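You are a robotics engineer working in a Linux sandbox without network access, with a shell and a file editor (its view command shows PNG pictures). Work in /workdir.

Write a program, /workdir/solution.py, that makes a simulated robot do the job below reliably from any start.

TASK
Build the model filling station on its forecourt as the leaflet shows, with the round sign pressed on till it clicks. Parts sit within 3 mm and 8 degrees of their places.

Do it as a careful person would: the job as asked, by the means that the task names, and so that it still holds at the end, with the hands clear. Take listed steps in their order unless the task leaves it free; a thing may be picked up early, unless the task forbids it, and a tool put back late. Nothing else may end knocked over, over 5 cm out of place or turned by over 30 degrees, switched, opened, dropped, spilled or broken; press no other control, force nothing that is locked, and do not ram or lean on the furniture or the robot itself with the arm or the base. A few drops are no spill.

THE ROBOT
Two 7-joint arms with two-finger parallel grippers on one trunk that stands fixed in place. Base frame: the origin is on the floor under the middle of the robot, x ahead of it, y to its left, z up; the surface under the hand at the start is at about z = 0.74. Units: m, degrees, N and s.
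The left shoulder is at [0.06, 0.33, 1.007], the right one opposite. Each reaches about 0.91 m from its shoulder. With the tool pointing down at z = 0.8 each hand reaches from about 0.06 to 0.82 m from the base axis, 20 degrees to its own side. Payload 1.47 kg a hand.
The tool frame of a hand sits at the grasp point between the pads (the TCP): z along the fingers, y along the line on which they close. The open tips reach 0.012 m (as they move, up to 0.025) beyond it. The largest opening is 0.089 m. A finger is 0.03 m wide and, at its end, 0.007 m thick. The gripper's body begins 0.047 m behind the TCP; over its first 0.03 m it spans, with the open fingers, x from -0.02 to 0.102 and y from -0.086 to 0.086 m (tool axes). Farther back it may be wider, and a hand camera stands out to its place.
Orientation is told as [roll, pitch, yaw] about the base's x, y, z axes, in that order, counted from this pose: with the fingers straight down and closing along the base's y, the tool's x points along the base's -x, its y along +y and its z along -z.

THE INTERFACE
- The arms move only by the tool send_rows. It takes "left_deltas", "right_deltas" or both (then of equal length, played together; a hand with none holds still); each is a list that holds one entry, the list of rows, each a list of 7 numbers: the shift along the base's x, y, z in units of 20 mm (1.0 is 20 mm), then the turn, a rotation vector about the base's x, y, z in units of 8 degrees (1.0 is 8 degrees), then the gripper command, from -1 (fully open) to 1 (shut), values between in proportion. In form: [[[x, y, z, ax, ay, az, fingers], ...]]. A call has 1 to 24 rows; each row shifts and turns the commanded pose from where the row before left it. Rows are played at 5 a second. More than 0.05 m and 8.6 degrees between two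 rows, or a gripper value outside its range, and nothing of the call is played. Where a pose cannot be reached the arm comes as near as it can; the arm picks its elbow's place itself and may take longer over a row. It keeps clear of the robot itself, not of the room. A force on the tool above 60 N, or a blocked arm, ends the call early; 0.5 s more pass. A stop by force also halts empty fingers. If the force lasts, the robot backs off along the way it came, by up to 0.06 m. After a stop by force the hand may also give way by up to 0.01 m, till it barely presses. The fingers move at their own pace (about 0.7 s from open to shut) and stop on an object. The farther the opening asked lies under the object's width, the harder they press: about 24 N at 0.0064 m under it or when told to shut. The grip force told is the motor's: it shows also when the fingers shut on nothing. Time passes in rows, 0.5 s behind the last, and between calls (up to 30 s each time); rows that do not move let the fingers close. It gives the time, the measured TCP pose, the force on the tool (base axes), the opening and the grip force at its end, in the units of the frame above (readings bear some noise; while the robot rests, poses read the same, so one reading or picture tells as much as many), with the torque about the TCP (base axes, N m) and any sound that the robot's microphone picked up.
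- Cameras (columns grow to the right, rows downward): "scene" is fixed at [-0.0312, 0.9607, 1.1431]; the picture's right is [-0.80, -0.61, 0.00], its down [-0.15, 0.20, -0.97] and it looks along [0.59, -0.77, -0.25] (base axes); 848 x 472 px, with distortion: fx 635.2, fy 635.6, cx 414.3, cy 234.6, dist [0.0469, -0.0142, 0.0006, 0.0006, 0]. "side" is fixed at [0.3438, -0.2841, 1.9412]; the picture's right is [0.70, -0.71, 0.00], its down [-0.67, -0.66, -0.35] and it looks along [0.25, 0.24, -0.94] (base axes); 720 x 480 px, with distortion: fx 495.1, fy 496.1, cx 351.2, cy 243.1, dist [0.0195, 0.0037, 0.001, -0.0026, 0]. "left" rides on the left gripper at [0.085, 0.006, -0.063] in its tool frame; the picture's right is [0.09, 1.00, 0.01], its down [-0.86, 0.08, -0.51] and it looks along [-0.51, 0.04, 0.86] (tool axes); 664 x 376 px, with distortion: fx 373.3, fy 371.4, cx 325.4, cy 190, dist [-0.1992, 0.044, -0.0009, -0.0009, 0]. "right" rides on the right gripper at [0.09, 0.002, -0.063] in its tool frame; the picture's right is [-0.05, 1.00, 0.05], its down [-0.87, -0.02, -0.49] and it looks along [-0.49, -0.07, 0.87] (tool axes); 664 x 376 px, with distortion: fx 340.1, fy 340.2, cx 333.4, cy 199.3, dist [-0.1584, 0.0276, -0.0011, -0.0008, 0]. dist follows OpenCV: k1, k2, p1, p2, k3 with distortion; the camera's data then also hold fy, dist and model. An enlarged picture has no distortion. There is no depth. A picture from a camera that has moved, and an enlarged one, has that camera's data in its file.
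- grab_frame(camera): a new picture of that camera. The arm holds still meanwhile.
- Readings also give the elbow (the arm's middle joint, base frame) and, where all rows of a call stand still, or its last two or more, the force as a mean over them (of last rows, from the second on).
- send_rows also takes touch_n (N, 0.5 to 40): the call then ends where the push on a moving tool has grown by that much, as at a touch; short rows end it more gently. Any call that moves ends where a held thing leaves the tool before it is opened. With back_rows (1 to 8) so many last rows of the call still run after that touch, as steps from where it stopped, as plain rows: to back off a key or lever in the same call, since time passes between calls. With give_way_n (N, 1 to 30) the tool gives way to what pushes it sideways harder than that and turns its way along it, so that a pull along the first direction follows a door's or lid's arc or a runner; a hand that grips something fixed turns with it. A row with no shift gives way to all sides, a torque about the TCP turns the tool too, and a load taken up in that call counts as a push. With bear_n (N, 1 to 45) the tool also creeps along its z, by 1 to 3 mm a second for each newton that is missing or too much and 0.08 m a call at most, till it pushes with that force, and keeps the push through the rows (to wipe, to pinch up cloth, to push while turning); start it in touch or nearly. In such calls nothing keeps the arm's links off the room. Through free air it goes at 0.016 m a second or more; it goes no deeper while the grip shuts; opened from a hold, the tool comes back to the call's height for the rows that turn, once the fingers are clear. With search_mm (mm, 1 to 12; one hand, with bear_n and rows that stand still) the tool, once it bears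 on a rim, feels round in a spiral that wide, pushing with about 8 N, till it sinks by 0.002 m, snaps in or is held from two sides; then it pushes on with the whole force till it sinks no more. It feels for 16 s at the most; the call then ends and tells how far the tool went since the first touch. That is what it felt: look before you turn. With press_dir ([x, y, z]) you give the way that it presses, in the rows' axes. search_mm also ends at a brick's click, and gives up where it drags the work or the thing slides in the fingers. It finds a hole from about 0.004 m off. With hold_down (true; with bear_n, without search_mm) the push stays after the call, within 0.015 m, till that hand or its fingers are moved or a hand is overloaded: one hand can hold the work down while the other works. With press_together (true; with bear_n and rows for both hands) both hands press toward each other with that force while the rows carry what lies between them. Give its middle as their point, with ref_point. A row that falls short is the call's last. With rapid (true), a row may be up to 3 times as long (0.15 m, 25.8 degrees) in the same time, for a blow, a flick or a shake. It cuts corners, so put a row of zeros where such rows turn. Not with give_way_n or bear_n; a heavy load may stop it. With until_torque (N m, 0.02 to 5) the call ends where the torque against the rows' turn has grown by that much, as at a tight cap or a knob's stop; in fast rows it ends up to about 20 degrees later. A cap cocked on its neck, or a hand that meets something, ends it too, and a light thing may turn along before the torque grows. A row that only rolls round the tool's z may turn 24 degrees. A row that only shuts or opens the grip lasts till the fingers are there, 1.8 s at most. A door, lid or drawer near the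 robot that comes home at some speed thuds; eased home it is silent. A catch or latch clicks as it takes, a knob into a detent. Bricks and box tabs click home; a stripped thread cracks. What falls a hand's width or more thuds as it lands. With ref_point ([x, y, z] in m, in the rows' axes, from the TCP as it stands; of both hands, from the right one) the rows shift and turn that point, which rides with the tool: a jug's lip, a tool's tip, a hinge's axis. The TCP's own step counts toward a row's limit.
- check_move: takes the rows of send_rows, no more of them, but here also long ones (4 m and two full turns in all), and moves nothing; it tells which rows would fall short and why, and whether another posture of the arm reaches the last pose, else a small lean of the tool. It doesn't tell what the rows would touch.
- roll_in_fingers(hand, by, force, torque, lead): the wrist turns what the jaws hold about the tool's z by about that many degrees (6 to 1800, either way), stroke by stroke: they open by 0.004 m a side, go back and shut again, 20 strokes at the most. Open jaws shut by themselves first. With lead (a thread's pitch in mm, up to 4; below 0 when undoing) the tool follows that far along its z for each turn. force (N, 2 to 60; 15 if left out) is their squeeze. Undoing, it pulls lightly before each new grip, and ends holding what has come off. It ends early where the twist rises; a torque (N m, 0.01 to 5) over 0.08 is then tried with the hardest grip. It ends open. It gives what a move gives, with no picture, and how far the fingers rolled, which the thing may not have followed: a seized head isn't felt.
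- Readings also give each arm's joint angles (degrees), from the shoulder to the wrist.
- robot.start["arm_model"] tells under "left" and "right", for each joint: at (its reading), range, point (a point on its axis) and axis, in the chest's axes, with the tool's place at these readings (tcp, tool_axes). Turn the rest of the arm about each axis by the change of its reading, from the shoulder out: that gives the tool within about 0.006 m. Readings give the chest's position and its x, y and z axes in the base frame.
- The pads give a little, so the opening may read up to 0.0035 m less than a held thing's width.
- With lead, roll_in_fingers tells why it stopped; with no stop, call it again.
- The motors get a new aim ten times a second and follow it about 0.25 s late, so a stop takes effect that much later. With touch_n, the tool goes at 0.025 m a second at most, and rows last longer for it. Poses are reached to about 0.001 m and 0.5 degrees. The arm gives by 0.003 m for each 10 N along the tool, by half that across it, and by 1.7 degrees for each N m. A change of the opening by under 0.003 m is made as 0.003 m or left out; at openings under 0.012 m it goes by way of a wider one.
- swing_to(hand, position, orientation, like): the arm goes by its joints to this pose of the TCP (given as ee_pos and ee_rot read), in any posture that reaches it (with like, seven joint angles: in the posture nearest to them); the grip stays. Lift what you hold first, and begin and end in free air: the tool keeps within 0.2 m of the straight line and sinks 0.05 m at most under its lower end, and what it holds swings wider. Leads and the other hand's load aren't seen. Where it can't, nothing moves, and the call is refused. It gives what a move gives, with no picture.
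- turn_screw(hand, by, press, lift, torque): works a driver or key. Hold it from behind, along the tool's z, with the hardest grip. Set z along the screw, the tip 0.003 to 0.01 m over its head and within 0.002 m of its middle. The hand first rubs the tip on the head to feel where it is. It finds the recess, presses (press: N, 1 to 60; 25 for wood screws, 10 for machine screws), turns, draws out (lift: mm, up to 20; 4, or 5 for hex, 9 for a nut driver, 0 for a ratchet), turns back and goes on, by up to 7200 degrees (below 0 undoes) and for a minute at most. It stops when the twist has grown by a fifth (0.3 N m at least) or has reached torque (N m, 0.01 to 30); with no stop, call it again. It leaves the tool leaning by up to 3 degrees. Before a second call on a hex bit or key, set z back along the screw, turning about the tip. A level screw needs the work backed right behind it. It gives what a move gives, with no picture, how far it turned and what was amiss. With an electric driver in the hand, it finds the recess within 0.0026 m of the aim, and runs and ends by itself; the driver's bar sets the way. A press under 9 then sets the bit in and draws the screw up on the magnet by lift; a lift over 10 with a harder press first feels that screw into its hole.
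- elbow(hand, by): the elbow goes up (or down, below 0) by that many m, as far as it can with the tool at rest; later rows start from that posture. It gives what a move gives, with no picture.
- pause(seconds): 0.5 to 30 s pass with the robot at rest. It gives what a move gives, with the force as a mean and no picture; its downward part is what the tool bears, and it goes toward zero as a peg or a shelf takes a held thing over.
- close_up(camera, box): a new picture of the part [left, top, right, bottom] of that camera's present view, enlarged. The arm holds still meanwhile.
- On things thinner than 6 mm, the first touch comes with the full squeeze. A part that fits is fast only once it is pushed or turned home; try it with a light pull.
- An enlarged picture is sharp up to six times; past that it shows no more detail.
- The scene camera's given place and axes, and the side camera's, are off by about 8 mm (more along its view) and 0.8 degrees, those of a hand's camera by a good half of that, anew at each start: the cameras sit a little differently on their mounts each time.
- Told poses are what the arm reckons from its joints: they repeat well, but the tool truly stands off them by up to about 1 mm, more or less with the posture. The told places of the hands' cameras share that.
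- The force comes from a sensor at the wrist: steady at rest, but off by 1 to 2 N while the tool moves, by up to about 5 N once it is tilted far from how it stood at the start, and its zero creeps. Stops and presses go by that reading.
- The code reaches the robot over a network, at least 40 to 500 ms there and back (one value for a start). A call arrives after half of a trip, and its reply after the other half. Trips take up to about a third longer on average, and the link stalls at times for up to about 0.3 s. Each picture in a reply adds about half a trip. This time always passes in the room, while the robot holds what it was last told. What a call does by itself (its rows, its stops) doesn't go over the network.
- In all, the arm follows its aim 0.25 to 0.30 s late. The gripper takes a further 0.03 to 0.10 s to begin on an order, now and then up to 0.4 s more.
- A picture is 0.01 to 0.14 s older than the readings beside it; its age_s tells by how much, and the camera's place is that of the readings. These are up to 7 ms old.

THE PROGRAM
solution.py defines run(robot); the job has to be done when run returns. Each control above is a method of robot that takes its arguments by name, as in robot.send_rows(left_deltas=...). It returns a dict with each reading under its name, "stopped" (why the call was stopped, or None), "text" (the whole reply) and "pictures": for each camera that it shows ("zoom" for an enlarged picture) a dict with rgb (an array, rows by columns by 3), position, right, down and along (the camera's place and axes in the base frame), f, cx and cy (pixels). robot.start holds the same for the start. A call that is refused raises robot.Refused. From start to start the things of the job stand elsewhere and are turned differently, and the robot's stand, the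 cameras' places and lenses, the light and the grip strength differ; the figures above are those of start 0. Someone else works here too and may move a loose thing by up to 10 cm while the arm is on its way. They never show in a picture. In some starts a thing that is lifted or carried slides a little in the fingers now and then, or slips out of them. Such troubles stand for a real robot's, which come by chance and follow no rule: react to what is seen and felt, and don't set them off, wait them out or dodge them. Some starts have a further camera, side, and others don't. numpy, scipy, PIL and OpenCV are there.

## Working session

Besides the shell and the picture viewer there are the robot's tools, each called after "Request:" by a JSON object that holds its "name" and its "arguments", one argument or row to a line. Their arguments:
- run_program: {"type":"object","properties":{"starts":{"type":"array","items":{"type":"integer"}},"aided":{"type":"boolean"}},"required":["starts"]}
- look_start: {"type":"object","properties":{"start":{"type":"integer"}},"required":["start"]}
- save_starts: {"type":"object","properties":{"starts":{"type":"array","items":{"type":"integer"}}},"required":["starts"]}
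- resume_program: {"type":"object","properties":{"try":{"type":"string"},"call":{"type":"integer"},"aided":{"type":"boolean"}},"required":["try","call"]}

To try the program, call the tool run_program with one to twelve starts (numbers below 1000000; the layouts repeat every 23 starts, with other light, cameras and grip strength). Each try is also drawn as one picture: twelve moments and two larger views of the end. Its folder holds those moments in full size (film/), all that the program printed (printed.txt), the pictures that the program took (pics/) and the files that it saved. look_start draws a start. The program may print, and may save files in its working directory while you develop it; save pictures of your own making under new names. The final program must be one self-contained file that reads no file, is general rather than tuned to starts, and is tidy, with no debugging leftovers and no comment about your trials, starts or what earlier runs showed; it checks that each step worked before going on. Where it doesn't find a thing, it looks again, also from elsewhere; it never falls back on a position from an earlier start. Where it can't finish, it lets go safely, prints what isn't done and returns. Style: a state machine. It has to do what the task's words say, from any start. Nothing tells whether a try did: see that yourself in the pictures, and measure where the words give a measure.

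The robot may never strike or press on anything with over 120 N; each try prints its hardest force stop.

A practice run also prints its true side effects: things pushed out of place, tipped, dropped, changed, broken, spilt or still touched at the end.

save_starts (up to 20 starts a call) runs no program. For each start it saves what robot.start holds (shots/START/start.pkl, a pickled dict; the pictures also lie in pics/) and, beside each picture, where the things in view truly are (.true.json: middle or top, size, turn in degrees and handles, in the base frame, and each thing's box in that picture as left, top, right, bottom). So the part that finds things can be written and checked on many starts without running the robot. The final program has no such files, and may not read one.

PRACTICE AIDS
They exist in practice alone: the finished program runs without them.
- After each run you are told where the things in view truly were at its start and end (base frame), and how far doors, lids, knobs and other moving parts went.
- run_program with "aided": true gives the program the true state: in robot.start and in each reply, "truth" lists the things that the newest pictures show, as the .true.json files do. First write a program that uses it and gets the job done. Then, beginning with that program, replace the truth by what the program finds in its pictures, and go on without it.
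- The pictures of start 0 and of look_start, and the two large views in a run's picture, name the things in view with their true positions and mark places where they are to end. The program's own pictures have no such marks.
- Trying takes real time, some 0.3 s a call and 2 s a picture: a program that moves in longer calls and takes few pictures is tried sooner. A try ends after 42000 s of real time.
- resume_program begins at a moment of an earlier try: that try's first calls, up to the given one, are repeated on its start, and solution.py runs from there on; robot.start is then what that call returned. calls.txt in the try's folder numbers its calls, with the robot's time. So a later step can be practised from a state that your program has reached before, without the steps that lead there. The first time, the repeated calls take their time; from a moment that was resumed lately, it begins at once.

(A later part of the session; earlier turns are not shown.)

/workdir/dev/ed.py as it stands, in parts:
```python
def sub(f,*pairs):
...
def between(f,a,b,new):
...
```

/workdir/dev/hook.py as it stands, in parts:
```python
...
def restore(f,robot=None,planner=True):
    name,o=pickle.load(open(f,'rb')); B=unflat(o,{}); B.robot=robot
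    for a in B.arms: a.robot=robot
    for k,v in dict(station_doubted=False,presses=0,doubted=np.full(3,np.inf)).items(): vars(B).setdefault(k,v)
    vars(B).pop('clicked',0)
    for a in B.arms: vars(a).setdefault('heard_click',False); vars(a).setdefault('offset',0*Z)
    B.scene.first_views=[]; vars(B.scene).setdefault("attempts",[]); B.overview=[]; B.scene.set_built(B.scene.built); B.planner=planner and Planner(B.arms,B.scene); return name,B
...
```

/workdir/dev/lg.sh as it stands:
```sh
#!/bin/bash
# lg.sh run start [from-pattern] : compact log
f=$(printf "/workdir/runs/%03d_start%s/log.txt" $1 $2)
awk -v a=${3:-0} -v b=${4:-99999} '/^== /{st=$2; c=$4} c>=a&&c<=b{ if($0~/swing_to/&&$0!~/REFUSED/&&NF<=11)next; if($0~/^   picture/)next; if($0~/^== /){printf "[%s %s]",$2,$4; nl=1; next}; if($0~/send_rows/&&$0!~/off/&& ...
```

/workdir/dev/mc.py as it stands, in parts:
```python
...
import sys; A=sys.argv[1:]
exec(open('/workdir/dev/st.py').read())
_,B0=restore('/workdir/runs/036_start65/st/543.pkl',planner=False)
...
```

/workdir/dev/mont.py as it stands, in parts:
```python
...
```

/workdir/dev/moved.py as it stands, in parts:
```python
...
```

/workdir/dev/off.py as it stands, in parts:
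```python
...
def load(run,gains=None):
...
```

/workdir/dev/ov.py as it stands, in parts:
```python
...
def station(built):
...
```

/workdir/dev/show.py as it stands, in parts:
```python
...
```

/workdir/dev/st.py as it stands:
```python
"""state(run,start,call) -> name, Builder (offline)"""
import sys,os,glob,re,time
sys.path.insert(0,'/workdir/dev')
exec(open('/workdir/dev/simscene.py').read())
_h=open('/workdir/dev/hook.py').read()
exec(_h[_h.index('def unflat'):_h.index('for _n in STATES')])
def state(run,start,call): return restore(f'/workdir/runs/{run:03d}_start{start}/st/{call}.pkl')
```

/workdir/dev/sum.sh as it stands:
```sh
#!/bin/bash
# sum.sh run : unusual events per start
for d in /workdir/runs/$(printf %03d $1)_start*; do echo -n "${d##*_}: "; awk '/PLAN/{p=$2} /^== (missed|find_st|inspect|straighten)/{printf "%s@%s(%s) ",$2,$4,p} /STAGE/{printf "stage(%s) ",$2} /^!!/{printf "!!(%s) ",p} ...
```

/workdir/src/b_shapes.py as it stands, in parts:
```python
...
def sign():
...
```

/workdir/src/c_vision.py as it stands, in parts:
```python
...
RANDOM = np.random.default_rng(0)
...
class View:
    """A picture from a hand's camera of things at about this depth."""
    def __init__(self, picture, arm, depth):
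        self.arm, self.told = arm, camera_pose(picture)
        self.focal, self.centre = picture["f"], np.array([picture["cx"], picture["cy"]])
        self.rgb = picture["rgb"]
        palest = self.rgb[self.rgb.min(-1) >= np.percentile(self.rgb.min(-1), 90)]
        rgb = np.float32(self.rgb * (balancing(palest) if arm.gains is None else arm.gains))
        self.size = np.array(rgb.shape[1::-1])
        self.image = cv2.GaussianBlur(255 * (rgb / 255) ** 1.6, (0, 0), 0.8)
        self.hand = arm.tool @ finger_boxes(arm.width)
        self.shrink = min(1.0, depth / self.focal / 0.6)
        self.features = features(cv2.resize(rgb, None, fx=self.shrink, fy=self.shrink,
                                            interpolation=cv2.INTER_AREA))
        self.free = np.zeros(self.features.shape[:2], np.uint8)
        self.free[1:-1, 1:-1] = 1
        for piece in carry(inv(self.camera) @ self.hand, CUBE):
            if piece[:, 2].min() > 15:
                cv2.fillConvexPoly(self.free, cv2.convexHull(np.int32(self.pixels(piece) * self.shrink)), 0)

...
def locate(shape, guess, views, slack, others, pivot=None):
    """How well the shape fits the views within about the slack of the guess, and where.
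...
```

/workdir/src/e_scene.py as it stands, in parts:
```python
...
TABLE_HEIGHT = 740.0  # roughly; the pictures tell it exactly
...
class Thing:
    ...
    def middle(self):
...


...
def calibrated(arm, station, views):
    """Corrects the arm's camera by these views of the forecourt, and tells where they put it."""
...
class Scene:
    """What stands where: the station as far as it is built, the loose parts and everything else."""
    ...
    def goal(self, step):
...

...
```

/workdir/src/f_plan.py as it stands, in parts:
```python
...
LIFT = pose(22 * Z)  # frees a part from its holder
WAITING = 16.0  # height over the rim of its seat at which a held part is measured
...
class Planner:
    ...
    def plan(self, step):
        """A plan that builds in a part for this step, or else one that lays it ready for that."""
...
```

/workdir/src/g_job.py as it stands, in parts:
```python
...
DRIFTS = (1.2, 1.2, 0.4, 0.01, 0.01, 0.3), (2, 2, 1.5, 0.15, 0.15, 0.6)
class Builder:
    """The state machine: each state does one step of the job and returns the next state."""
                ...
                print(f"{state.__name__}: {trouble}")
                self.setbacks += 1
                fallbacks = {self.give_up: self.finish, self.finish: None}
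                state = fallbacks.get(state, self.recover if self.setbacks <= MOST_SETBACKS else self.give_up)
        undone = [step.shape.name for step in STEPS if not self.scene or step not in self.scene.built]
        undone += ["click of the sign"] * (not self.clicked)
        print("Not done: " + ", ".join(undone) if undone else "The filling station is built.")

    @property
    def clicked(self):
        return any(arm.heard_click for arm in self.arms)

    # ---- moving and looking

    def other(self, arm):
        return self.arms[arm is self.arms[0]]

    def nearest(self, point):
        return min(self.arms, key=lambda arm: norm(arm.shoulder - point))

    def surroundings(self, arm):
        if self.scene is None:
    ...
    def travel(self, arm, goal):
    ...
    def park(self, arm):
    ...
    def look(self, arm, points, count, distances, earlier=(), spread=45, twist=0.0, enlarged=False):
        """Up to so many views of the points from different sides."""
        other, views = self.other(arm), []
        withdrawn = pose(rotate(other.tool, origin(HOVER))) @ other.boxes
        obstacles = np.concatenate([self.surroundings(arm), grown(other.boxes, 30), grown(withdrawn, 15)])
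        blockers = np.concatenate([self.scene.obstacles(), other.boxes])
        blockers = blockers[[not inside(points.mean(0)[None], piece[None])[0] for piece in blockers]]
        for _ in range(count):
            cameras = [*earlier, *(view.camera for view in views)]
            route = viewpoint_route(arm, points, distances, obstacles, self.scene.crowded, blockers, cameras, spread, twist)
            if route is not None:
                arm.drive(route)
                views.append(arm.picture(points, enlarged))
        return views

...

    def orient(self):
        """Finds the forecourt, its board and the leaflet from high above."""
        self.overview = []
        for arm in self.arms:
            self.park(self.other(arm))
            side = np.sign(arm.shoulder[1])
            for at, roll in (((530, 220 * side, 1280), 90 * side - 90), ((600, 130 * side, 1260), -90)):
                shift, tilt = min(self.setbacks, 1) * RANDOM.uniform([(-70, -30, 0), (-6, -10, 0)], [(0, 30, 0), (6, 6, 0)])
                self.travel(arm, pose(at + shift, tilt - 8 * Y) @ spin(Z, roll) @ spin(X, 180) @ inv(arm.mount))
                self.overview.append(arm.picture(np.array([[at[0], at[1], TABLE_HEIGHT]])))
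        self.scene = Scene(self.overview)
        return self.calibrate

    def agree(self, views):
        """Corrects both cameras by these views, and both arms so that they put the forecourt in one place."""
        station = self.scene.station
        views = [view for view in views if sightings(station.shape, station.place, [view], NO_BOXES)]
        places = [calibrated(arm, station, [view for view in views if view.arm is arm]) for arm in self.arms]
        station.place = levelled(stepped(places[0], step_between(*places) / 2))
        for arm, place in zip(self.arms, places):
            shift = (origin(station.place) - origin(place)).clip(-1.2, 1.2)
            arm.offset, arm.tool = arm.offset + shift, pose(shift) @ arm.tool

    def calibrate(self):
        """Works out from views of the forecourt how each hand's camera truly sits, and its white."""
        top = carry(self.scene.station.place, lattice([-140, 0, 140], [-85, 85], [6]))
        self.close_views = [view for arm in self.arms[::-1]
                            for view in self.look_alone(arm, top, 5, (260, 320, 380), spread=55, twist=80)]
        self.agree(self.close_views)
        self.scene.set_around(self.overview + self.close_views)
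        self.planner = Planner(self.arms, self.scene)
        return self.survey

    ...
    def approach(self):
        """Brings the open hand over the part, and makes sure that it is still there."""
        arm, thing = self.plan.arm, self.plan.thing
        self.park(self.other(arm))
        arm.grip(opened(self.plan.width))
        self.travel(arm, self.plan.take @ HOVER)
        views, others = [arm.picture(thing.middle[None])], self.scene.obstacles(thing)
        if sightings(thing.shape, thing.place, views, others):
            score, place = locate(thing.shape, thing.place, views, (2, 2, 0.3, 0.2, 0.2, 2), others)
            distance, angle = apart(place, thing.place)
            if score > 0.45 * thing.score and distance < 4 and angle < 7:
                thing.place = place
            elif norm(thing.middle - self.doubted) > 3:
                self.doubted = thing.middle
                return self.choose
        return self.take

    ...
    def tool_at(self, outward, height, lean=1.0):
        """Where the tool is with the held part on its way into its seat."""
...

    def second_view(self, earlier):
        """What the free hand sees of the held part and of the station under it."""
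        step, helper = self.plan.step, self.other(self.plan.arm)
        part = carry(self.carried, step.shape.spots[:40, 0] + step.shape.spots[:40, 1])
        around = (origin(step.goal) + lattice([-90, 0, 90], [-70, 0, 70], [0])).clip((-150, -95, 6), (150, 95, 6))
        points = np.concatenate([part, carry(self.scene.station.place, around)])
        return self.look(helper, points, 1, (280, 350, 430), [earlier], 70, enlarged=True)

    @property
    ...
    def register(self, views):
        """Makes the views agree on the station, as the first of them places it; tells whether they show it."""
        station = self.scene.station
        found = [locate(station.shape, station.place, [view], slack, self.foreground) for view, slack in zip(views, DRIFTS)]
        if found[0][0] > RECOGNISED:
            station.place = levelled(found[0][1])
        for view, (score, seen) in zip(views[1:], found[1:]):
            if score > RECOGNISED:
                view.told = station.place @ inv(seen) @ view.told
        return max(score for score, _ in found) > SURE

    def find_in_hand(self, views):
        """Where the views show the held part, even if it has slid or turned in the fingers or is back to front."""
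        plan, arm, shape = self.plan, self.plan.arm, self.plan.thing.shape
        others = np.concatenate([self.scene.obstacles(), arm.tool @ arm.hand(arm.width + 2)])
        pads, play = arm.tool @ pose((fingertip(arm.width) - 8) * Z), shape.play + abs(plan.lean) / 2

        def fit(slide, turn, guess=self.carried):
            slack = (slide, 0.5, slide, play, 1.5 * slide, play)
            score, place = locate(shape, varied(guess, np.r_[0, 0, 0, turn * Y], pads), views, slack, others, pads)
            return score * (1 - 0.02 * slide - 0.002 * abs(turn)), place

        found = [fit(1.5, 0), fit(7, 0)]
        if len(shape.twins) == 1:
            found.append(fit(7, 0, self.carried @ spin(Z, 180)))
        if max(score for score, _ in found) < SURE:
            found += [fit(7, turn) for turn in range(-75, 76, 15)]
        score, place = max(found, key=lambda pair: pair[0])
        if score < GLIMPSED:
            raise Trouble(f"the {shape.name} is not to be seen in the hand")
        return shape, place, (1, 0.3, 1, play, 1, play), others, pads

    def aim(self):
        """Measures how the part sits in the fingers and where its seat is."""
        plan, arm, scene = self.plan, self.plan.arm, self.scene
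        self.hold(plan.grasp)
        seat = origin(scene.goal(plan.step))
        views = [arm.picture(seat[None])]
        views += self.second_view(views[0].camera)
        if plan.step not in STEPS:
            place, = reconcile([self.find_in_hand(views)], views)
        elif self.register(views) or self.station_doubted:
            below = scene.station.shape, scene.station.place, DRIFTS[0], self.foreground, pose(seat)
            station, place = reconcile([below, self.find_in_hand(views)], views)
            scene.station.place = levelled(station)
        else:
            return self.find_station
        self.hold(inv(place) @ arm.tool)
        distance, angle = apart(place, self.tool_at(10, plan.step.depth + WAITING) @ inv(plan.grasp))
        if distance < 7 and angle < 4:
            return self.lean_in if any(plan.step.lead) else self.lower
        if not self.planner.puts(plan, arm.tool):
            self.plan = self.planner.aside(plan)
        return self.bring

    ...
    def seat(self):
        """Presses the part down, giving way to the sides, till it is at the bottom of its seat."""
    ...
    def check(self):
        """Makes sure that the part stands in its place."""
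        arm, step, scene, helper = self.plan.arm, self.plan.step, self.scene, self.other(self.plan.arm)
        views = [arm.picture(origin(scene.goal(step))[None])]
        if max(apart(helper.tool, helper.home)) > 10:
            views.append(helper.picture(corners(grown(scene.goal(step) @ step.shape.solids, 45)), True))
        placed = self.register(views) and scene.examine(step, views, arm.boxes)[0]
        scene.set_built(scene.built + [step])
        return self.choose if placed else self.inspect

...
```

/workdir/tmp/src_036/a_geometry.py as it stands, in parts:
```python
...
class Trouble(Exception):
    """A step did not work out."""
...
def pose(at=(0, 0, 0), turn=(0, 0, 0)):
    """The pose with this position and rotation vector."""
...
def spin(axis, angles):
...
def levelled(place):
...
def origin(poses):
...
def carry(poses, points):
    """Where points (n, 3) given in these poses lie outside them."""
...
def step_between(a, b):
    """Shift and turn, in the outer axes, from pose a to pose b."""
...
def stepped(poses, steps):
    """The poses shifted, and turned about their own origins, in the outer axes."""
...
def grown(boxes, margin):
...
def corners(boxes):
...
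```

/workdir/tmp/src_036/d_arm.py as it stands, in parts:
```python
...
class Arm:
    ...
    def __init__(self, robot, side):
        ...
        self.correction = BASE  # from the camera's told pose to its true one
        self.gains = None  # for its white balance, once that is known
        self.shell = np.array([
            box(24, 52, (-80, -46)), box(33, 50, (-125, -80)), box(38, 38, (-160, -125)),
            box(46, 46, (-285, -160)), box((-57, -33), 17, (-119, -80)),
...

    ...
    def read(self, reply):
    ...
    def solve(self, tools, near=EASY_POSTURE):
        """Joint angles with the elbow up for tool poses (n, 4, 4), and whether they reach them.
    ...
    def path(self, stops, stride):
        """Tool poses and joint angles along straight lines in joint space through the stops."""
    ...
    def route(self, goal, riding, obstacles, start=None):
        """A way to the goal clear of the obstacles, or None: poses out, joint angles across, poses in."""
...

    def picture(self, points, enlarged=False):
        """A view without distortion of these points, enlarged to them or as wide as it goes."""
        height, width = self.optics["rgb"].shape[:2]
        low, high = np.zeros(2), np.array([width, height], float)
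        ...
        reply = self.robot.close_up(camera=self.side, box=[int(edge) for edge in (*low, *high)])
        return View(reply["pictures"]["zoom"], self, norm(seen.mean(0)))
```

```bash
cd /workdir && cp -r src tmp/src_039 && cat dev/ed.py && cat > tmp/ed1.py <<'E'
import sys; sys.path.insert(0,'/workdir/dev')
from ed import *
sub('d','''        self.gains = None  # for its white balance, once that is known
''','''        self.gains = None  # for its white balance, once that is known
        self.dazzled = False  # whether its pictures are too overexposed to be of use
''','''    def picture(self, points, enlarged=False):
        """A view without distortion of these points, enlarged to them or as wide as it goes."""
''','''    def views(self, points, enlarged=False):
        """A view without distortion of these points, enlarged to them or as wide as it goes; none if dazzled."""
        if self.dazzled:
            return []
''','''        return View(reply["pictures"]["zoom"], self, norm(seen.mean(0)))''','''        return [View(reply["pictures"]["zoom"], self, norm(seen.mean(0)))]''')
sub('g','''    def nearest(self, point):
        return min(self.arms, key=''','''    @property
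    def seeing(self):
        return [arm for arm in self.arms if not arm.dazzled]

    def nearest(self, point):
        return min(self.seeing, key=''',
'''        for _ in range(count):
            cameras =''','''        for _ in range(0 if arm.dazzled else count):
            cameras =''',
'''views.append(arm.picture(points, enlarged))''','''views += arm.views(points, enlarged)''',
'''[arm.picture(thing.middle[None])]''','''arm.views(thing.middle[None])''',
'''        places = [calibrated(arm, station, [view for view in views if view.arm is arm]) for arm in self.arms]
        station.place = levelled(stepped(places[0], step_between(*places) / 2))
        for arm, place in zip(self.arms, places):''','''        places = [calibrated(arm, station, [view for view in views if view.arm is arm]) for arm in self.seeing]
        station.place = levelled(stepped(places[0], step_between(places[0], places[-1]) / 2))
        for arm, place in zip(self.seeing, places):''',
'''for arm in self.arms[::-1]
''','''for arm in self.seeing[::-1]
''',
'''    def second_view(self, earlier):
        """What the free hand sees of the held part and of the station under it."""
        step, helper = self.plan.step, self.other(self.plan.arm)
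''','''    def look_at_load(self, seat):
        """One or two views of the held part and of the station under it, from its own hand and from the free one."""
        step, helper, views = self.plan.step, self.other(self.plan.arm), self.plan.arm.views(seat[None])
''','''        return self.look(helper, points, 1, (280, 350, 430), [earlier], 70, enlarged=True)
''','''        views += self.look(helper, points, 2 - len(views), (280, 350, 430), [view.camera for view in views], 70, enlarged=True)
        if not views:
            raise Trouble("there is no place to look from")
        return views
''',
'''        found = [locate(station.shape, station.place, [view], slack, self.foreground) for view, slack in zip(views, DRIFTS)]
''','''        found = [locate(station.shape, station.place, [view], DRIFTS[view.arm is not self.plan.arm], self.foreground)
                 for view in views]
''',
'''shape.play + abs(plan.lean) / 2

''','''shape.play + abs(plan.lean) / 2
        across = 2 if arm.dazzled else 0.5  # another hand's camera shows the pads less exactly where they are told to be

''','''(slide, 0.5, slide, play''','''(slide, across, slide, play''','''(1, 0.3, 1, play, 1, play)''','''(1, 0.6 * across, 1, play, 1, play)''',
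'''        views = [arm.picture(seat[None])]
        views += self.second_view(views[0].camera)
''','''        views = self.look_at_load(seat)
''',
'''        views = [arm.picture(origin(scene.goal(step))[None])]
''','''        views = arm.views(origin(scene.goal(step))[None])
''','''            views.append(helper.picture(corners(grown(scene.goal(step) @ step.shape.solids, 45)), True))
        placed = self.register''','''            views += helper.views(corners(grown(scene.goal(step) @ step.shape.solids, 45)), enlarged=bool(views))
        placed = views and self.register''')
between('g','    def orient(self):','    def agree(self','''    def look_down(self, arm, at, roll, across=0):
        """Adds a view from this point high over the arm's side of the table, turned so far toward the other side."""
        side = np.sign(arm.shoulder[1])
        shift, tilt = min(self.setbacks, 1) * RANDOM.uniform([(-70, -30, 0), (-6, -10, 0)], [(0, 30, 0), (6, 6, 0)])
        camera = pose(at * np.array([1, side, 1]) + shift, tilt - 8 * Y - across * side * X) @ spin(Z, roll) @ spin(X, 180)
        self.park(self.other(arm))
        self.travel(arm, camera @ inv(arm.mount))
        self.overview += arm.views(carry(camera, (at[2] - TABLE_HEIGHT) * Z))

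    def orient(self):
        """Finds the forecourt, its board and the leaflet from high above."""
        self.overview = []
        for arm in self.seeing:
            self.look_down(arm, (530, 220, 1280), 90 * np.sign(arm.shoulder[1]) - 90)
            self.look_down(arm, (600, 130, 1260), -90)
        brightest = max(self.overview, key=lambda view: view.glare)
        brightest.arm.dazzled = brightest.glare > 0.25 and len(self.seeing) == 2
        if len(self.seeing) == 1:
            self.overview = [view for view in self.overview if not view.arm.dazzled]
            self.look_down(*self.seeing, (480, -40, 1260), -90, 25)
        self.scene = Scene(self.overview)
        return self.calibrate

''')
sub('c','''        self.rgb = picture["rgb"]
''','''        self.rgb = picture["rgb"]
        self.glare = (self.rgb.min(-1) > 240).mean()
''')
E
python3 tmp/ed1.py && grep -n "picture(" src/* dev/*.py; cat dev/simscene.py | head -60; cat dev/mc.py
```

```text
def sub(f,*pairs):
    import glob
    p=glob.glob(f'/workdir/src/{f}*')[0] if len(f)==1 else '/workdir/'+f; s=open(p).read()
    for a,b in zip(pairs[::2],pairs[1::2]):
        assert s.count(a)==1,(s.count(a),a); s=s.replace(a,b)
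    open(p,'w').write(s)
def between(f,a,b,new):
    import glob
    p=glob.glob(f'/workdir/src/{f}*')[0] if len(f)==1 else '/workdir/'+f; s=open(p).read()
    assert s.count(a)==1,(s.count(a),a); i=s.index(a); j=s.index(b,i+1) if b else len(s)
    open(p,'w').write(s[:i]+new+s[j:])
"""truth scenes for offline planning"""
exec(open('/workdir/dev/off.py').read())
SH={s.shape.name:s.shape for s in STEPS}
def true_things(tr):
    out=[]
    for n,sh in SH.items():
        for t in tr:
            if t['name']!=TN[n]: continue
            R=spin(Z,t['yaw']+90*(n=='short wall'))@(spin(X,90) if t['tilt']>45 else BASE)
            out.append(Thing(sh,pose(np.array(t['centre'])*1000)@R@pose(-sh.middle)))
    return out
def truth_scene(s):
    st=pickle.load(open(f'/workdir/shots/{s}/start.pkl','rb')); rob=types.SimpleNamespace(start=st)
    arms=[Arm(rob,h) for h in('left','right')]; tr=things(s); nm={t['name']:t for t in tr}
    if 'plaster forecourt' in nm: f=nm['plaster forecourt']; F=pose(np.array(f['centre'])*1000+[0,0,6],Z*f['yaw'])
    else: return None,None
    sc=Scene.__new__(Scene); sc.station=Thing(forecourt(),F); sc.table=F@pose((0,30,-24)); sc.board=sc.table@box(350,160,(0,8))[None]; sc.leaflet=Thing(leaflet(),F@pose((366,188,-24)))
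    sc.built=[]; sc.clutter=NO_BOXES; sc.loose=true_things(tr)
    return sc,arms
"""mc.py starts... : plan whole job offline from saved starts"""
import sys; A=sys.argv[1:]
exec(open('/workdir/dev/st.py').read())
_,B0=restore('/workdir/runs/036_start65/st/543.pkl',planner=False)
HEAPS=inv(B0.scene.station.place)@B0.scene.clutter[norm(B0.scene.clutter[:,:3,0],axis=1).round()==20]
def scene_of(s):
    st=pickle.load(open(f'/workdir/shots/{s}/start.pkl','rb')); rob=types.SimpleNamespace(start=st)
    arms=[Arm(rob,h) for h in('left','right')]; tr=things(s); nm={t['name']:t for t in tr}
    for k,off in (('plaster forecourt',(0,0,-6)),('blue project board',(0,29.5,-14)),('model filling station leaflet',(366,285,108))):
        if k in nm: f=nm[k]; F=pose(np.array(f['centre'])*1000,Z*f['yaw'])@pose(-np.array(off)); break
    else: return None,None
    sc=Scene.__new__(Scene); sc.loose=true_things(tr); F[2,3]=np.median([origin(t.place)[2] for t in sc.loose if 'wall' in t.shape.name])+16
    sc.station=Thing(forecourt(),F); sc.table=F@pose((0,30,-24)); sc.board=sc.table@box(350,160,(0,8))[None]; sc.leaflet=Thing(leaflet(),F@pose((366,188,-24)))
    sc.built=[]; sc.clutter=np.concatenate([sc.table@holders(),F@HEAPS])
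    for a in arms: a.tool=a.home; a.joints=a.solve(a.home[None])[0][0]
    return sc,arms
if __name__=='__main__':
  for s in map(int,A):
    sc,arms=scene_of(s)
    if sc is None: continue
    P=Planner(arms,sc); out=[]; t0=time.time()
    for step in STEPS:
        for k in range(4):
            try: p=P.plan(step)
            except Trouble: out.append(step.shape.name[:6]+':FAIL'); th=[t for t in sc.loose if t.shape is step.shape][0]; break
            tl=lambda Q:round(angle_between((Q@p.grasp)[:3,2],-Z)); th=p.thing
            if p.lean or p.step is not step or (max(tl(th.place),tl(sc.goal(p.step)))>42 and not step.clicks): out.append(f"{step.shape.name[:4]}:{p.arm.side[0]}{p.width:.0f}/{tl(th.place)}/{tl(sc.goal(p.step))}"+(f"L{p.lean}" if p.lean else "")+('' if p.step is step else 'S'))
            if p.step is step: break
            th.place=sc.goal(p.step)
        sc.loose.remove(th); sc.set_built(sc.built+[step])
    print(s,s%23,f'{time.time()-t0:.0f}s',' '.join(out),flush=True)
```

```bash
cd /workdir && export OMP_NUM_THREADS=1 && sed -i "s/vars(a).setdefault('offset',0\*Z)/vars(a).setdefault('offset',0*Z); vars(a).setdefault('dazzled',False)/" dev/hook.py && cat > tmp/e4.py <<'E'
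exec(open('/workdir/dev/st.py').read())
st=pickle.load(open(f'/workdir/shots/2319/start.pkl','rb')); rob=types.SimpleNamespace(start=st)
B=Builder(rob)
for a in B.arms: a.tool=a.home; a.joints=a.solve(a.home[None])[0][0]
for arm in B.arms:
    side=np.sign(arm.shoulder[1])
    for at in [(480,-40,1260),(500,0,1260),(520,30,1260),(540,60,1260)]:
        ok=0
        for i in range(10):
            shift, tilt = min(i,1) * RANDOM.uniform([(-70, -30, 0), (-6, -10, 0)], [(0, 30, 0), (6, 6, 0)])
            camera = pose(at * np.array([1, side, 1]) + shift, tilt - 8 * Y - 25 * side * X) @ spin(Z, -90) @ spin(X, 180)
            ok+=arm.route(camera@inv(arm.mount),arm.riding,B.surroundings(arm)) is not None
            if i==0: j=arm.solve((camera@inv(arm.mount))[None])
        print(arm.side,at,ok,j[0].round())
E
python3 tmp/e4.py
```

```text
left (480, -40, 1260) 10 [[ 49. -13.   0. 116. -20.  37.  61.]]
left (500, 0, 1260) 10 [[ 43. -16.   0. 120. -14.  35.  53.]]
left (520, 30, 1260) 10 [[ 39. -17.   0. 121.  -9.  34.  45.]]
left (540, 60, 1260) 10 [[ 34. -17.   0. 121.  -3.  33.  37.]]
right (480, -40, 1260) 10 [[ 49. -11.   0. 119. -32.  27.  78.]]
right (500, 0, 1260) 10 [[ 43. -15.   0. 123. -25.  24.  69.]]
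right (520, 30, 1260) 9 [[ 39. -16.   0. 125. -18.  21.  60.]]
right (540, 60, 1260) 9 [[ 35. -16.   0. 126. -10.  20.  49.]]
```

```bash
cd /workdir && export OMP_NUM_THREADS=1 && dev/sum.sh 39; grep -n -B12 -A6 '^!!' runs/039_start67/log.txt | cut -c1-190 | head -90
```

```text
start66: missed@191(long) missed@205(long) missed@220(long) inspect@568(canopy) stage(taxi) inspect@733(taxi) 
start67: !!(long) !!(long) !!(long) inspect@625(taxi) 
start68: inspect@468(canopy) stage(sign) stage(taxi) inspect@683(taxi) 
start73: !!(red) stage(canopy) stage(canopy) inspect@738(taxi) 
start88: !!() !!() !!() !!() !!() !!() 
265-   PLAN long wall left w8.0 tilt 20/20 [4.9, 0.0, 88.6] [180.0, 20.0, 180.0] 
266-== approach call 175 real 575
267-   #176 t365.8 send_rows l 1  F [0.2, 0.2, 0.2] w 18.0  
268-   #177 t367.6 swing_to l 0  dj 1 dp 0.6 w 18.0  
269-   picture 45 left
270-   locate long wall [45] 0.61 [0.5, 0.4, 0.1] [0.0, -0.0, 0.1]
271-== take call 178 real 583
272-   #179 t369.1 send_rows l 1  F [0.3, 0.5, 0.3] w 18.0  
273-   #180 t372.9 send_rows l 15 {'touch_n': 4} F [0.6, 0.3, 0.2] w 18.0  
274-   #181 t374.2 send_rows l 1  F [-0.6, -0.1, 0.5] w 8.9  
275-   #182 t376.2 send_rows l 6  F [0.3, 0.4, -0.6] w 8.4  
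276-== bring call 182 real 591
277:!! Trouble('the left hand has no free way')
278-== recover call 182 real 591
279-   #183 t377.2 send_rows l 1  off [-454.2, 71.4, 16.6] [-0.3, -3.4, 178.7] F [-0.4, 0.4, -0.6] w 8.4  
280-== retry call 183 real 592
281-== bring call 183 real 592
282:!! Trouble('the left hand has no free way')
283-== recover call 183 real 592
284-   #184 t378.2 send_rows l 1  off [-454.2, 71.4, 16.6] [-0.3, -3.4, 178.7] F [-0.3, 0.4, -0.5] w 8.4  
285-== retry call 184 real 593
286-== bring call 184 real 593
287:!! Trouble('the left hand has no free way')
288-== recover call 184 real 593
289-   #185 t379.3 send_rows l 1  off [-454.2, 71.4, 16.6] [-0.3, -3.4, 178.7] F [-0.5, 0.3, -0.4] w 8.4  
290-== retry call 185 real 594
291-== bring call 185 real 595
292-   #186 t382.3 swing_to l 0  dj 2 dp 0.6 w 8.4  
293-   #187 t384.8 swing_to l 0  dj 5 dp 0.8 w 8.4  
```

```bash
cd /workdir && export OMP_NUM_THREADS=1 && dev/lg.sh 39 67 185 240 | cut -c1-150 | head -60; cat > tmp/e5.py <<'E'
exec(open('/workdir/dev/st.py').read())
for c in (175,182):
    n,B=state(39,67,c); p=B.plan; a=p.arm
    goal=B.tool_at(10,p.step.depth+WAITING)
    j,ok=a.solve(goal[None]); print(n,j.round(1),ok,a.joints,a.limits.T)
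    print(a.solve((LIFT@p.take)[None]))
E
python3 tmp/e5.py
```

```text
[retry 185][bring 185] #188 l 13 {touch_n: 6} F [0.4,-0.2,-0.4] w 7.9  
[aim 188] locate long wall [46,47] 0.80 [1.2,-0.0,0.4] [1.3,-0.1,-0.1]
 locate long wall [46,47] 0.78 [1.2,0.0,0.4] [1.3,-0.1,-0.1]
 reconcile [-0.2,0.0,-0.5] [0.1,0.2,-0.0]
[lower 192] #193 l 9 {touch_n: 4} off [0.6,-0.1,3.7] [-0.2,-0.0,0.2] F [0.1,0.6,-0.2] w 7.9  
 #194 l 1  off [0.4,-0.1,3.3] [-0.2,-0.0,0.2] F [0.2,0.4,-0.3] w 7.9  
 #195 l 1  off [-0.3,0.6,3.2] [-0.2,-0.0,0.2] F [0.0,0.4,-0.3] w 7.9  
 #196 l 1  off [0.5,-0.2,2.7] [-0.2,-0.0,0.1] F [-0.1,0.4,-0.2] w 7.9  
 #197 l 1  off [0.4,-0.3,2.4] [-0.2,-0.0,0.2] F [0.1,0.5,-0.3] w 7.9  
[seat 197] #198 l 15 {touch_n: 3.5} off [-0.6,-0.0,0.6] [-0.1,0.2,0.3] F [0.2,0.7,0.4] w 7.9 stopped in row 5 (left hand): the force on the tool chang
[let_go 198] #199 l 1  off [-0.6,-0.0,0.6] [-0.1,0.2,0.3] F [0.0,0.5,0.2] w 18.0  
[choose 200] review 2s missing [] 
 PLAN long wall left w8.0 tilt 30/30 [-8.4,-0.0,62.6] [180.0,-30.0,0.0] 
[approach 208] #212 l 4 {touch_n: 6} F [0.3,0.3,0.2] w 18.0  
 locate long wall [51] 0.59 [0.2,-0.3,-0.0] [0.0,-0.0,0.0]
[take 213] #215 l 15 {touch_n: 4} F [0.5,0.4,0.2] w 18.0  
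[bring 218] #222 l 4 {touch_n: 6} F [0.4,0.0,0.1] w 7.9  
[aim 222] locate forecourt [52] 0.62 [-0.3,0.0,0.0] [-0.0,0.0,0.2]
 locate forecourt [53] 0.62 [-0.4,-0.0,-0.1] [-0.1,0.1,0.0]
 locate long wall [52,53] 0.65 [-0.8,1.0,-0.5] [0.2,-0.8,-0.2]
 locate long wall [52,53] 0.65 [-0.8,1.0,-0.5] [0.2,-0.8,-0.2]
 reconcile [0.0,0.0,0.0] [-0.0,0.0,0.0] [0.0,0.0,-0.1] [0.0,-0.0,-0.0]
[lean_in 226] #227 l 4  off [6.0,4.8,12.6] [-4.4,1.1,-0.3] F [0.2,0.5,-0.2] w 7.9  
 #228 l 7 {touch_n: 2.5} off [-1.6,-1.1,11.6] [-3.9,1.1,0.2] F [0.1,0.5,-0.5] w 7.9  
 #229 l 1  off [-1.0,-1.8,12.3] [-3.9,1.1,0.2] F [0.1,0.4,-0.4] w 7.9  
 #230 l 1  off [-1.8,-0.8,12.2] [-3.9,1.1,0.2] F [0.2,0.5,-0.3] w 7.9  
 #231 l 1  off [-1.0,-1.8,12.9] [-3.9,1.1,0.2] F [0.2,0.4,-0.3] w 7.9  
 #232 l 1  off [-1.9,-0.8,12.5] [-3.9,1.1,0.2] F [0.1,0.3,-0.4] w 7.9  
 #233 l 8 {touch_n: 2} off [-1.4,-0.7,7.5] [-3.9,1.1,0.3] F [0.9,1.2,0.6] w 7.9  
 #234 l 13 {bear_n: 3,give_way_n: 2} off [-0.8,-0.5,-0.1] [-4.2,1.1,0.2] F [-0.5,-0.6,2.1] w 7.9  
 #235 l 3  off [-0.9,-0.5,-0.3] [-0.1,0.4,-0.1] F [0.3,1.3,3.0] w 7.9  
[seat 235] #236 l 3 {touch_n: 3.5} off [-1.1,-0.6,-0.7] [-0.1,0.6,-0.1] F [-0.2,0.4,1.8] w 7.9 stopped in row 3 (left hand): the force on the tool cha
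[let_go 236] #237 l 1  off [0.1,-0.8,0.2] [-0.2,-0.1,-0.0] F [0.0,0.4,0.2] w 18.0  
[check 238] locate forecourt [54] 0.72 [0.4,-0.2,0.1] [-0.0,0.0,-0.1]
 locate forecourt [55] 0.55 [0.2,-0.2,-0.1] [-0.0,0.1,-0.2]
 locate long wall [54,55] 0.73 [0.1,-0.1,0.1] [0.2,-0.1,-0.1]
 locate long wall [54,55] 0.73 [0.1,-0.1,0.2] [0.2,-0.1,-0.1]
[choose 240] review 1s missing [] 
 PLAN shop front left w8.0 tilt 10/10 [-10.4,-0.0,65.9] [180.0,-10.0,0.0] 
approach [[ 15.8  63.    0.   37.8  19.7  77.  106.4]] [ True] [  -2.8   34.2    2.3   78.6   -8.8   59.5 -117. ] [[ -80. -109. -168.   32. -168.   15. -168.]
 [  80.  111.  168.  174.  168.  171.  168.]]
(array([[ -2.15448721,  53.95974055,   0.        ,  56.13164815, -21.80844204,  66.75644211, -81.24009465]]), array([ True]))
recover [[ 15.2  68.6   0.   32.   20.1  85.  107.7]] [False] [ -1.9  54.4  -0.5  55.3 -21.1  67.3 -81.8] [[ -80. -109. -168.   32. -168.   15. -168.]
 [  80.  111.  168.  174.  168.  171.  168.]]
(array([[ -2.43498165,  50.75473609,   0.        ,  62.36799246, -22.85192709,  61.39718961, -79.90545717]]), array([ True]))
```

```bash
cd /workdir && export OMP_NUM_THREADS=1 && dev/lg.sh 39 66 100 275 | grep -v "locate forecourt\|settle" | sed 's/stopped in row/STOP/; s/(left hand.*//; s/(right hand.*//' | cut -c1-130 | grep -v " [lr] 1  off" | head -120
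```

```text
 locate short wall [30,31] 0.57 [-1.0,-0.4,0.2] [-0.4,0.2,-0.0]
 locate short wall [30,31] 0.57 [-1.1,-0.4,0.2] [-0.4,0.1,-0.0]
 reconcile [0.0,0.0,0.0] [0.0,0.0,0.0] [0.0,-0.0,-0.0] [-0.0,0.0,0.0]
[lean_in 105] #106 l 4  off [-0.1,5.3,12.3] [-4.3,0.2,0.0] F [0.1,-0.2,-0.3] w 9.6  
 #107 l 5 {touch_n: 2.5} off [0.1,-1.1,11.6] [-3.9,0.0,-0.1] F [0.3,-0.3,-0.3] w 9.6  
 #112 l 8 {touch_n: 2} off [0.1,-0.6,6.5] [-3.9,0.0,0.0] F [0.3,-0.0,0.0] w 9.6  
 #113 l 13 {bear_n: 3,give_way_n: 2} off [0.7,-0.6,0.1] [-3.9,-0.1,-0.1] F [0.5,-0.4,2.7] w 9.6  
 #114 l 3  off [-0.3,-0.2,0.5] [0.2,0.1,0.1] F [0.5,-0.4,2.7] w 9.6  
[seat 114] #115 l 4 {touch_n: 3.5} off [-0.3,-0.0,0.4] [0.1,0.0,0.1] F [0.0,0.1,1.1] w 9.6 STOP 4 
 locate short wall [32,33] 0.76 [0.8,0.1,0.2] [0.2,0.0,0.2]
 locate short wall [32,33] 0.76 [0.9,0.2,0.2] [0.3,-0.1,0.1]
[choose 119] review 2s missing [] 
 PLAN short wall left w8.0 tilt 0/0 [0.0,0.0,67.8] [180.0,0.0,0.0] 
[approach 127] locate short wall [37] 0.73 [0.1,-0.1,-0.0] [-0.0,-0.1,0.0]
[take 130] #132 l 16 {touch_n: 4} F [0.2,-0.3,0.1] w 19.2  
[bring 138] #141 l 4 {touch_n: 6} F [0.3,-0.3,-0.1] w 9.2  
 locate short wall [38,39] 0.53 [-0.6,-0.1,-0.0] [-0.1,0.4,-0.0]
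 locate short wall [38,39] 0.53 [-0.5,-0.1,-0.0] [-0.1,0.4,0.0]
 reconcile [0.0,-0.0,0.0] [-0.0,0.0,0.0] [0.2,0.0,-0.1] [-0.0,-0.4,-0.0]
[lean_in 145] #146 l 4  off [-0.2,-5.7,12.3] [4.3,-0.0,0.1] F [0.1,-0.3,-0.5] w 9.2  
 #147 l 5 {touch_n: 2.5} off [-0.2,1.1,12.4] [3.6,-0.1,-0.4] F [-0.1,-0.3,-0.5] w 9.2  
 #148 l 8 {touch_n: 2} off [0.2,0.9,9.8] [3.6,-0.1,-0.5] F [0.0,-0.4,0.2] w 9.2 STOP 7 
 #149 l 13 {bear_n: 3,give_way_n: 2} off [0.2,-0.1,0.4] [3.9,-0.2,-0.1] F [0.4,1.7,3.6] w 9.2  
 #150 l 3  off [-0.4,-0.9,0.4] [-0.0,-0.0,-0.1] F [0.9,0.1,2.2] w 9.2  
[seat 150] #151 l 4 {touch_n: 3.5} off [-0.7,-0.9,0.4] [0.1,0.2,-0.1] F [0.4,-0.2,0.7] w 9.2 STOP 4 
 locate short wall [40,41] 0.78 [-0.3,-0.4,0.2] [0.1,-0.1,0.0]
 locate short wall [40,41] 0.78 [-0.3,-0.4,0.2] [0.1,-0.1,0.0]
[choose 155] review 2s missing [] 
 PLAN long wall left w8.0 tilt 20/20 [-9.6,-0.0,64.1] [180.0,-20.0,0.0] 
[approach 163] #167 l 4 {touch_n: 6} F [-0.2,-0.3,-0.1] w 19.2  
 locate long wall [45] 0.59 [-0.1,0.5,-0.2] [0.1,0.0,-0.1]
[take 168] #170 l 16 {touch_n: 4} F [0.1,0.0,-0.3] w 19.2  
[bring 174] #177 l 13 {touch_n: 6} F [0.3,-0.5,-0.5] w 8.0  
 locate long wall [46,47] 0.74 [-1.1,0.0,-0.8] [1.0,-0.7,-0.6]
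 locate long wall [46,47] 0.74 [-1.2,-0.0,-0.8] [1.0,-0.7,-0.5]
 reconcile [0.0,-0.0,0.0] [0.0,0.0,-0.0] [0.2,0.0,-0.0] [0.2,-0.1,-0.1]
[lean_in 181] #182 l 4  off [5.4,6.7,12.8] [-3.7,1.1,0.1] F [0.5,0.2,-0.5] w 8.0  
 #183 l 7 {touch_n: 2.5} off [-1.6,-2.3,11.3] [-4.4,1.0,-0.4] F [0.6,0.3,-0.7] w 8.0  
 #188 l 9 {touch_n: 2} off [-1.2,-0.8,9.6] [-4.4,0.9,-0.4] F [0.6,0.6,0.6] w 8.0 STOP 9 
 #189 l 13 {bear_n: 3,give_way_n: 2} off [0.1,0.1,9.4] [-4.5,1.0,-0.3] F [-0.5,-0.3,2.8] w 8.0  
 #190 l 13 {bear_n: 3,give_way_n: 2} off [1.4,2.8,10.4] [-4.0,1.1,-0.4] F [-0.6,0.3,2.3] w 8.0  
 #191 l 13 {bear_n: 3,give_way_n: 2} off [1.2,2.8,10.4] [-4.0,1.2,-0.4] F [-0.6,0.5,2.4] w 8.0  
[missed 191] #192 l 6  off [2.5,2.3,24.9] [-4.0,1.4,-0.4] F [0.4,0.3,-0.9] w 8.0  
 #193 l 3  off [10.4,10.5,25.7] [-3.9,0.7,0.0] F [0.4,0.1,-0.6] w 8.0  
 locate long wall [48,49] 0.72 [0.6,0.5,0.1] [0.5,-0.2,-0.6]
 locate long wall [48,49] 0.72 [0.7,0.5,0.1] [0.5,-0.2,-0.6]
 reconcile [0.0,0.0,0.0] [0.0,0.0,0.0] [0.1,0.0,-0.0] [0.0,0.0,-0.0]
[lean_in 196] #197 l 4  off [6.0,6.0,11.9] [-4.1,1.3,-0.2] F [0.4,0.1,-0.5] w 8.0  
 #198 l 8 {touch_n: 2.5} off [-1.7,-1.6,13.4] [-3.9,0.6,0.3] F [0.5,0.3,-0.8] w 8.0  
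 #202 l 8 {touch_n: 2} off [-2.0,-1.5,10.1] [-3.9,0.8,0.2] F [0.3,0.7,0.6] w 8.0 STOP 7 
 #203 l 13 {bear_n: 3,give_way_n: 2} off [0.2,1.0,9.3] [-3.9,1.0,0.5] F [0.6,0.1,2.4] w 8.0  
 #204 l 13 {bear_n: 3,give_way_n: 2} off [0.0,1.1,8.7] [-4.6,1.5,0.4] F [1.0,0.9,2.4] w 8.0  
 #205 l 13 {bear_n: 3,give_way_n: 2} off [0.5,1.4,8.4] [-4.9,2.4,-0.2] F [-0.6,0.3,2.3] w 8.0  
[missed 205] #206 l 6  off [0.8,0.9,24.4] [-4.6,2.7,-0.6] F [0.3,0.5,-0.8] w 8.0  
 #207 l 3  off [9.7,10.3,25.6] [-4.4,1.1,0.3] F [0.3,0.3,-0.7] w 8.0  
 locate long wall [50,51] 0.76 [0.0,0.1,0.2] [0.2,-0.2,-0.1]
 locate long wall [50,51] 0.76 [0.0,0.1,0.2] [0.2,-0.2,-0.1]
 reconcile [-0.0,-0.0,-0.0] [0.0,0.0,-0.0] [0.1,0.0,-0.0] [-0.0,-0.0,0.0]
[lean_in 210] #211 l 4  off [5.7,5.5,13.1] [-3.8,1.1,-0.1] F [0.5,0.5,-0.4] w 8.0  
 #212 l 8 {touch_n: 2.5} off [-2.4,-2.1,12.0] [-4.4,0.9,-0.1] F [0.4,0.8,-0.7] w 8.0  
 #217 l 8 {touch_n: 2} off [-1.7,-3.0,10.0] [-4.3,1.0,-0.1] F [0.6,0.5,0.3] w 8.0 STOP 7 
 #218 l 13 {bear_n: 3,give_way_n: 2} off [-0.5,0.1,9.4] [-4.4,1.3,0.0] F [1.1,0.5,0.9] w 8.0  
 #219 l 13 {bear_n: 3,give_way_n: 2} off [0.5,1.9,8.8] [-4.5,2.1,0.1] F [-1.1,0.1,1.4] w 8.0  
 #220 l 13 {bear_n: 3,give_way_n: 2} off [0.9,2.4,9.3] [-4.5,1.8,0.1] F [-0.8,0.4,2.3] w 8.0  
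[missed 220] #221 l 6  off [0.8,2.3,24.8] [-4.5,1.9,0.1] F [0.6,0.1,-0.7] w 8.0  
 #222 l 3  off [10.4,10.2,25.8] [-4.0,1.0,0.2] F [0.5,0.4,-0.4] w 8.0  
[retry 222][bring 222] #227 l 4 {touch_n: 6} F [0.1,-0.6,-0.3] w 8.0  
[aim 227] locate long wall [52,53] 0.81 [-1.9,-1.1,0.3] [-0.6,0.2,1.0]
 locate long wall [52,53] 0.81 [-1.9,-1.1,0.3] [-0.7,0.2,1.0]
 reconcile [0.7,-0.1,0.1] [-0.1,0.1,0.1]
[lower 231] #232 l 9 {touch_n: 4} off [-0.6,0.4,2.7] [-0.1,0.1,0.1] F [0.6,0.3,-0.2] w 8.0  
[seat 235] #236 l 16 {touch_n: 3.5} off [-0.3,0.1,1.1] [-0.1,0.2,0.1] F [0.6,0.3,0.7] w 8.0 STOP 6 
[choose 238] review 2s missing [] 
 PLAN long wall left w8.0 tilt 20/20 [-9.6,-0.0,64.1] [180.0,-20.0,0.0] 
[approach 246] #250 l 4 {touch_n: 6} F [0.0,-0.5,0.3] w 18.0  
 locate long wall [57] 0.54 [0.2,0.0,0.2] [0.0,0.0,-0.0]
[take 251] #253 l 16 {touch_n: 4} F [0.3,-0.6,0.4] w 18.0  
[bring 256] #258 l 4 {touch_n: 6} F [0.4,-0.4,-0.6] w 8.0  
 locate long wall [58,59] 0.75 [0.4,-0.4,-0.8] [0.8,0.1,-0.3]
 locate long wall [58,59] 0.75 [0.5,-0.4,-0.8] [0.8,0.1,-0.3]
 reconcile [0.0,-0.0,-0.0] [0.0,0.0,-0.0] [0.1,-0.0,-0.0] [0.1,-0.0,-0.0]
[lean_in 262] #263 l 4  off [6.6,6.6,12.7] [-3.9,0.9,-0.1] F [0.5,0.7,-0.6] w 8.0  
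 #264 l 8 {touch_n: 2.5} off [-2.2,-0.9,12.5] [-4.3,1.2,0.3] F [0.3,0.1,-0.9] w 8.0  
 #268 l 9 {touch_n: 2} off [-1.2,-1.0,9.4] [-4.4,1.0,0.4] F [0.4,0.5,0.6] w 8.0 STOP 9 
 #269 l 13 {bear_n: 3,give_way_n: 2} off [-0.1,0.9,0.6] [-3.7,1.3,0.5] F [-2.5,-3.7,3.4] w 8.0  
 #270 l 3  off [-0.0,1.0,0.2] [-0.2,0.2,0.3] F [-1.0,-1.2,3.1] w 8.0  
[seat 270] #271 l 4 {touch_n: 3.5} off [0.0,1.0,0.2] [-0.1,0.2,0.2] F [0.1,0.5,0.5] w 8.0 STOP 4 
 locate long wall [60,61] 0.85 [0.2,-0.3,0.3] [0.1,-0.2,-0.1]
 locate long wall [60,61] 0.85 [0.3,-0.2,0.3] [0.1,-0.4,-0.1]
[choose 275] review 1s missing [] 
 PLAN shop front left w8.0 tilt 0/0 [0.0,0.0,67.8] [180.0,0.0,0.0] 
```

```bash
cd /workdir && export OMP_NUM_THREADS=1 && grep -n -B14 -A3 '^!!' runs/039_start73/log.txt | cut -c1-190; grep -A8 "PLAN red" runs/039_start73/log.txt | tail -9 | cut -c1-160; python3 dev/moved.py 39 73 | cut -c1-200
```

```text
431-     pole 0.61 [642.8, 327.4, 741.4] [-0.2, -0.2, 76.9] 
432-     red pump 0.76 [686.1, 244.8, 741.9] [0.1, 0.5, 73.8]
433-   PLAN red pump left w20.0 tilt 20/20 [-0.0, 8.5, 63.5] [-180.0, 20.0, 90.0] 
434-== approach call 279 real 805
435-   #280 t541.1 send_rows l 1  F [0.3, 0.4, 0.0] w 30.0  
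436-   #281 t544.2 swing_to l 0  dj 1 dp 0.6 w 30.0  
437-   #282 t547.3 swing_to l 0  dj 0 dp 0.2 w 30.0  
438-   #283 t550.5 swing_to l 0  dj 2 dp 0.9 w 30.0  
439-   #284 t552.9 send_rows l 4 {'touch_n': 6} F [0.4, 0.2, 0.3] w 30.0  
440-   picture 69 left
441-   locate red pump [69] 0.81 [-0.8, -0.1, -0.0] [0.1, -0.1, 0.3]
442-== take call 285 real 818
443-   #286 t554.2 send_rows l 1  F [0.5, 0.3, 0.1] w 30.0  
444-   #287 t558.4 send_rows l 16 {'touch_n': 4} F [0.1, 0.4, 0.3] w 30.0 stopped in row 16 (left hand): the force on the tool changed by as much as was asked; the commanded pose now l 
445:!! Trouble('the hand met something on its way to the red pump')
446-== recover call 287 real 823
447-   #288 t560.4 send_rows l 4  F [-0.1, 0.4, -0.5] w 30.0  
448-   #289 t563.1 swing_to l 0  dj 2 dp 0.8 w 30.0  
   PLAN red pump left w20.0 tilt 20/20 [-0.0, 8.5, 63.5] [-180.0, 20.0, 90.0] 
== approach call 344 real 940
   #345 t669.9 send_rows l 1  F [0.3, 1.2, 0.0] w 30.0  
   #346 t672.6 swing_to l 0  dj 1 dp 0.8 w 30.0  
   #347 t675.3 swing_to l 0  dj 2 dp 0.7 w 30.0  
   #348 t677.8 send_rows l 4 {'touch_n': 6} F [0.3, 0.4, 0.0] w 30.0  
   picture 89 left
   locate red pump [89] 0.82 [-1.1, 0.2, -0.1] [0.1, -0.1, 0.6]
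== take call 349 real 949
039_start73 30aim#104 short shop wall [ 78. 213.  32.] 101; 32chec#117 short shop wall [  1.  14. -26.] 0; 38aim#143 short shop wall [-22.  -2.  49.] 0; 46aim#183 long shop wall [141. 330.  33.] 180; 
```

```bash
cd /workdir && export OMP_NUM_THREADS=1 && grep -A7 "== take call 349" runs/039_start73/log.txt | cut -c1-160;  python3 dev/show.py 39:73 3 0.8 66 67 68 69 86 89
```

```text
== take call 349 real 949
   #350 t679.2 send_rows l 1  F [0.3, 0.3, 0.0] w 30.0  
   #351 t683.1 send_rows l 16 {'touch_n': 4} F [0.1, 0.7, 3.8] w 30.0  
   #352 t684.1 send_rows l 1  F [0.0, 0.1, 6.1] w 30.0  
   #353 t685.0 send_rows l 1  F [0.2, 0.1, 7.0] w 30.0  
   #354 t685.9 send_rows l 1  F [0.5, 0.4, 9.5] w 30.0  
   #355 t686.9 send_rows l 1  F [0.4, 0.3, 10.7] w 30.0  
   #356 t688.0 send_rows l 1  F [0.5, 0.1, 11.1] w 19.9  
(603, 1594, 3)
```

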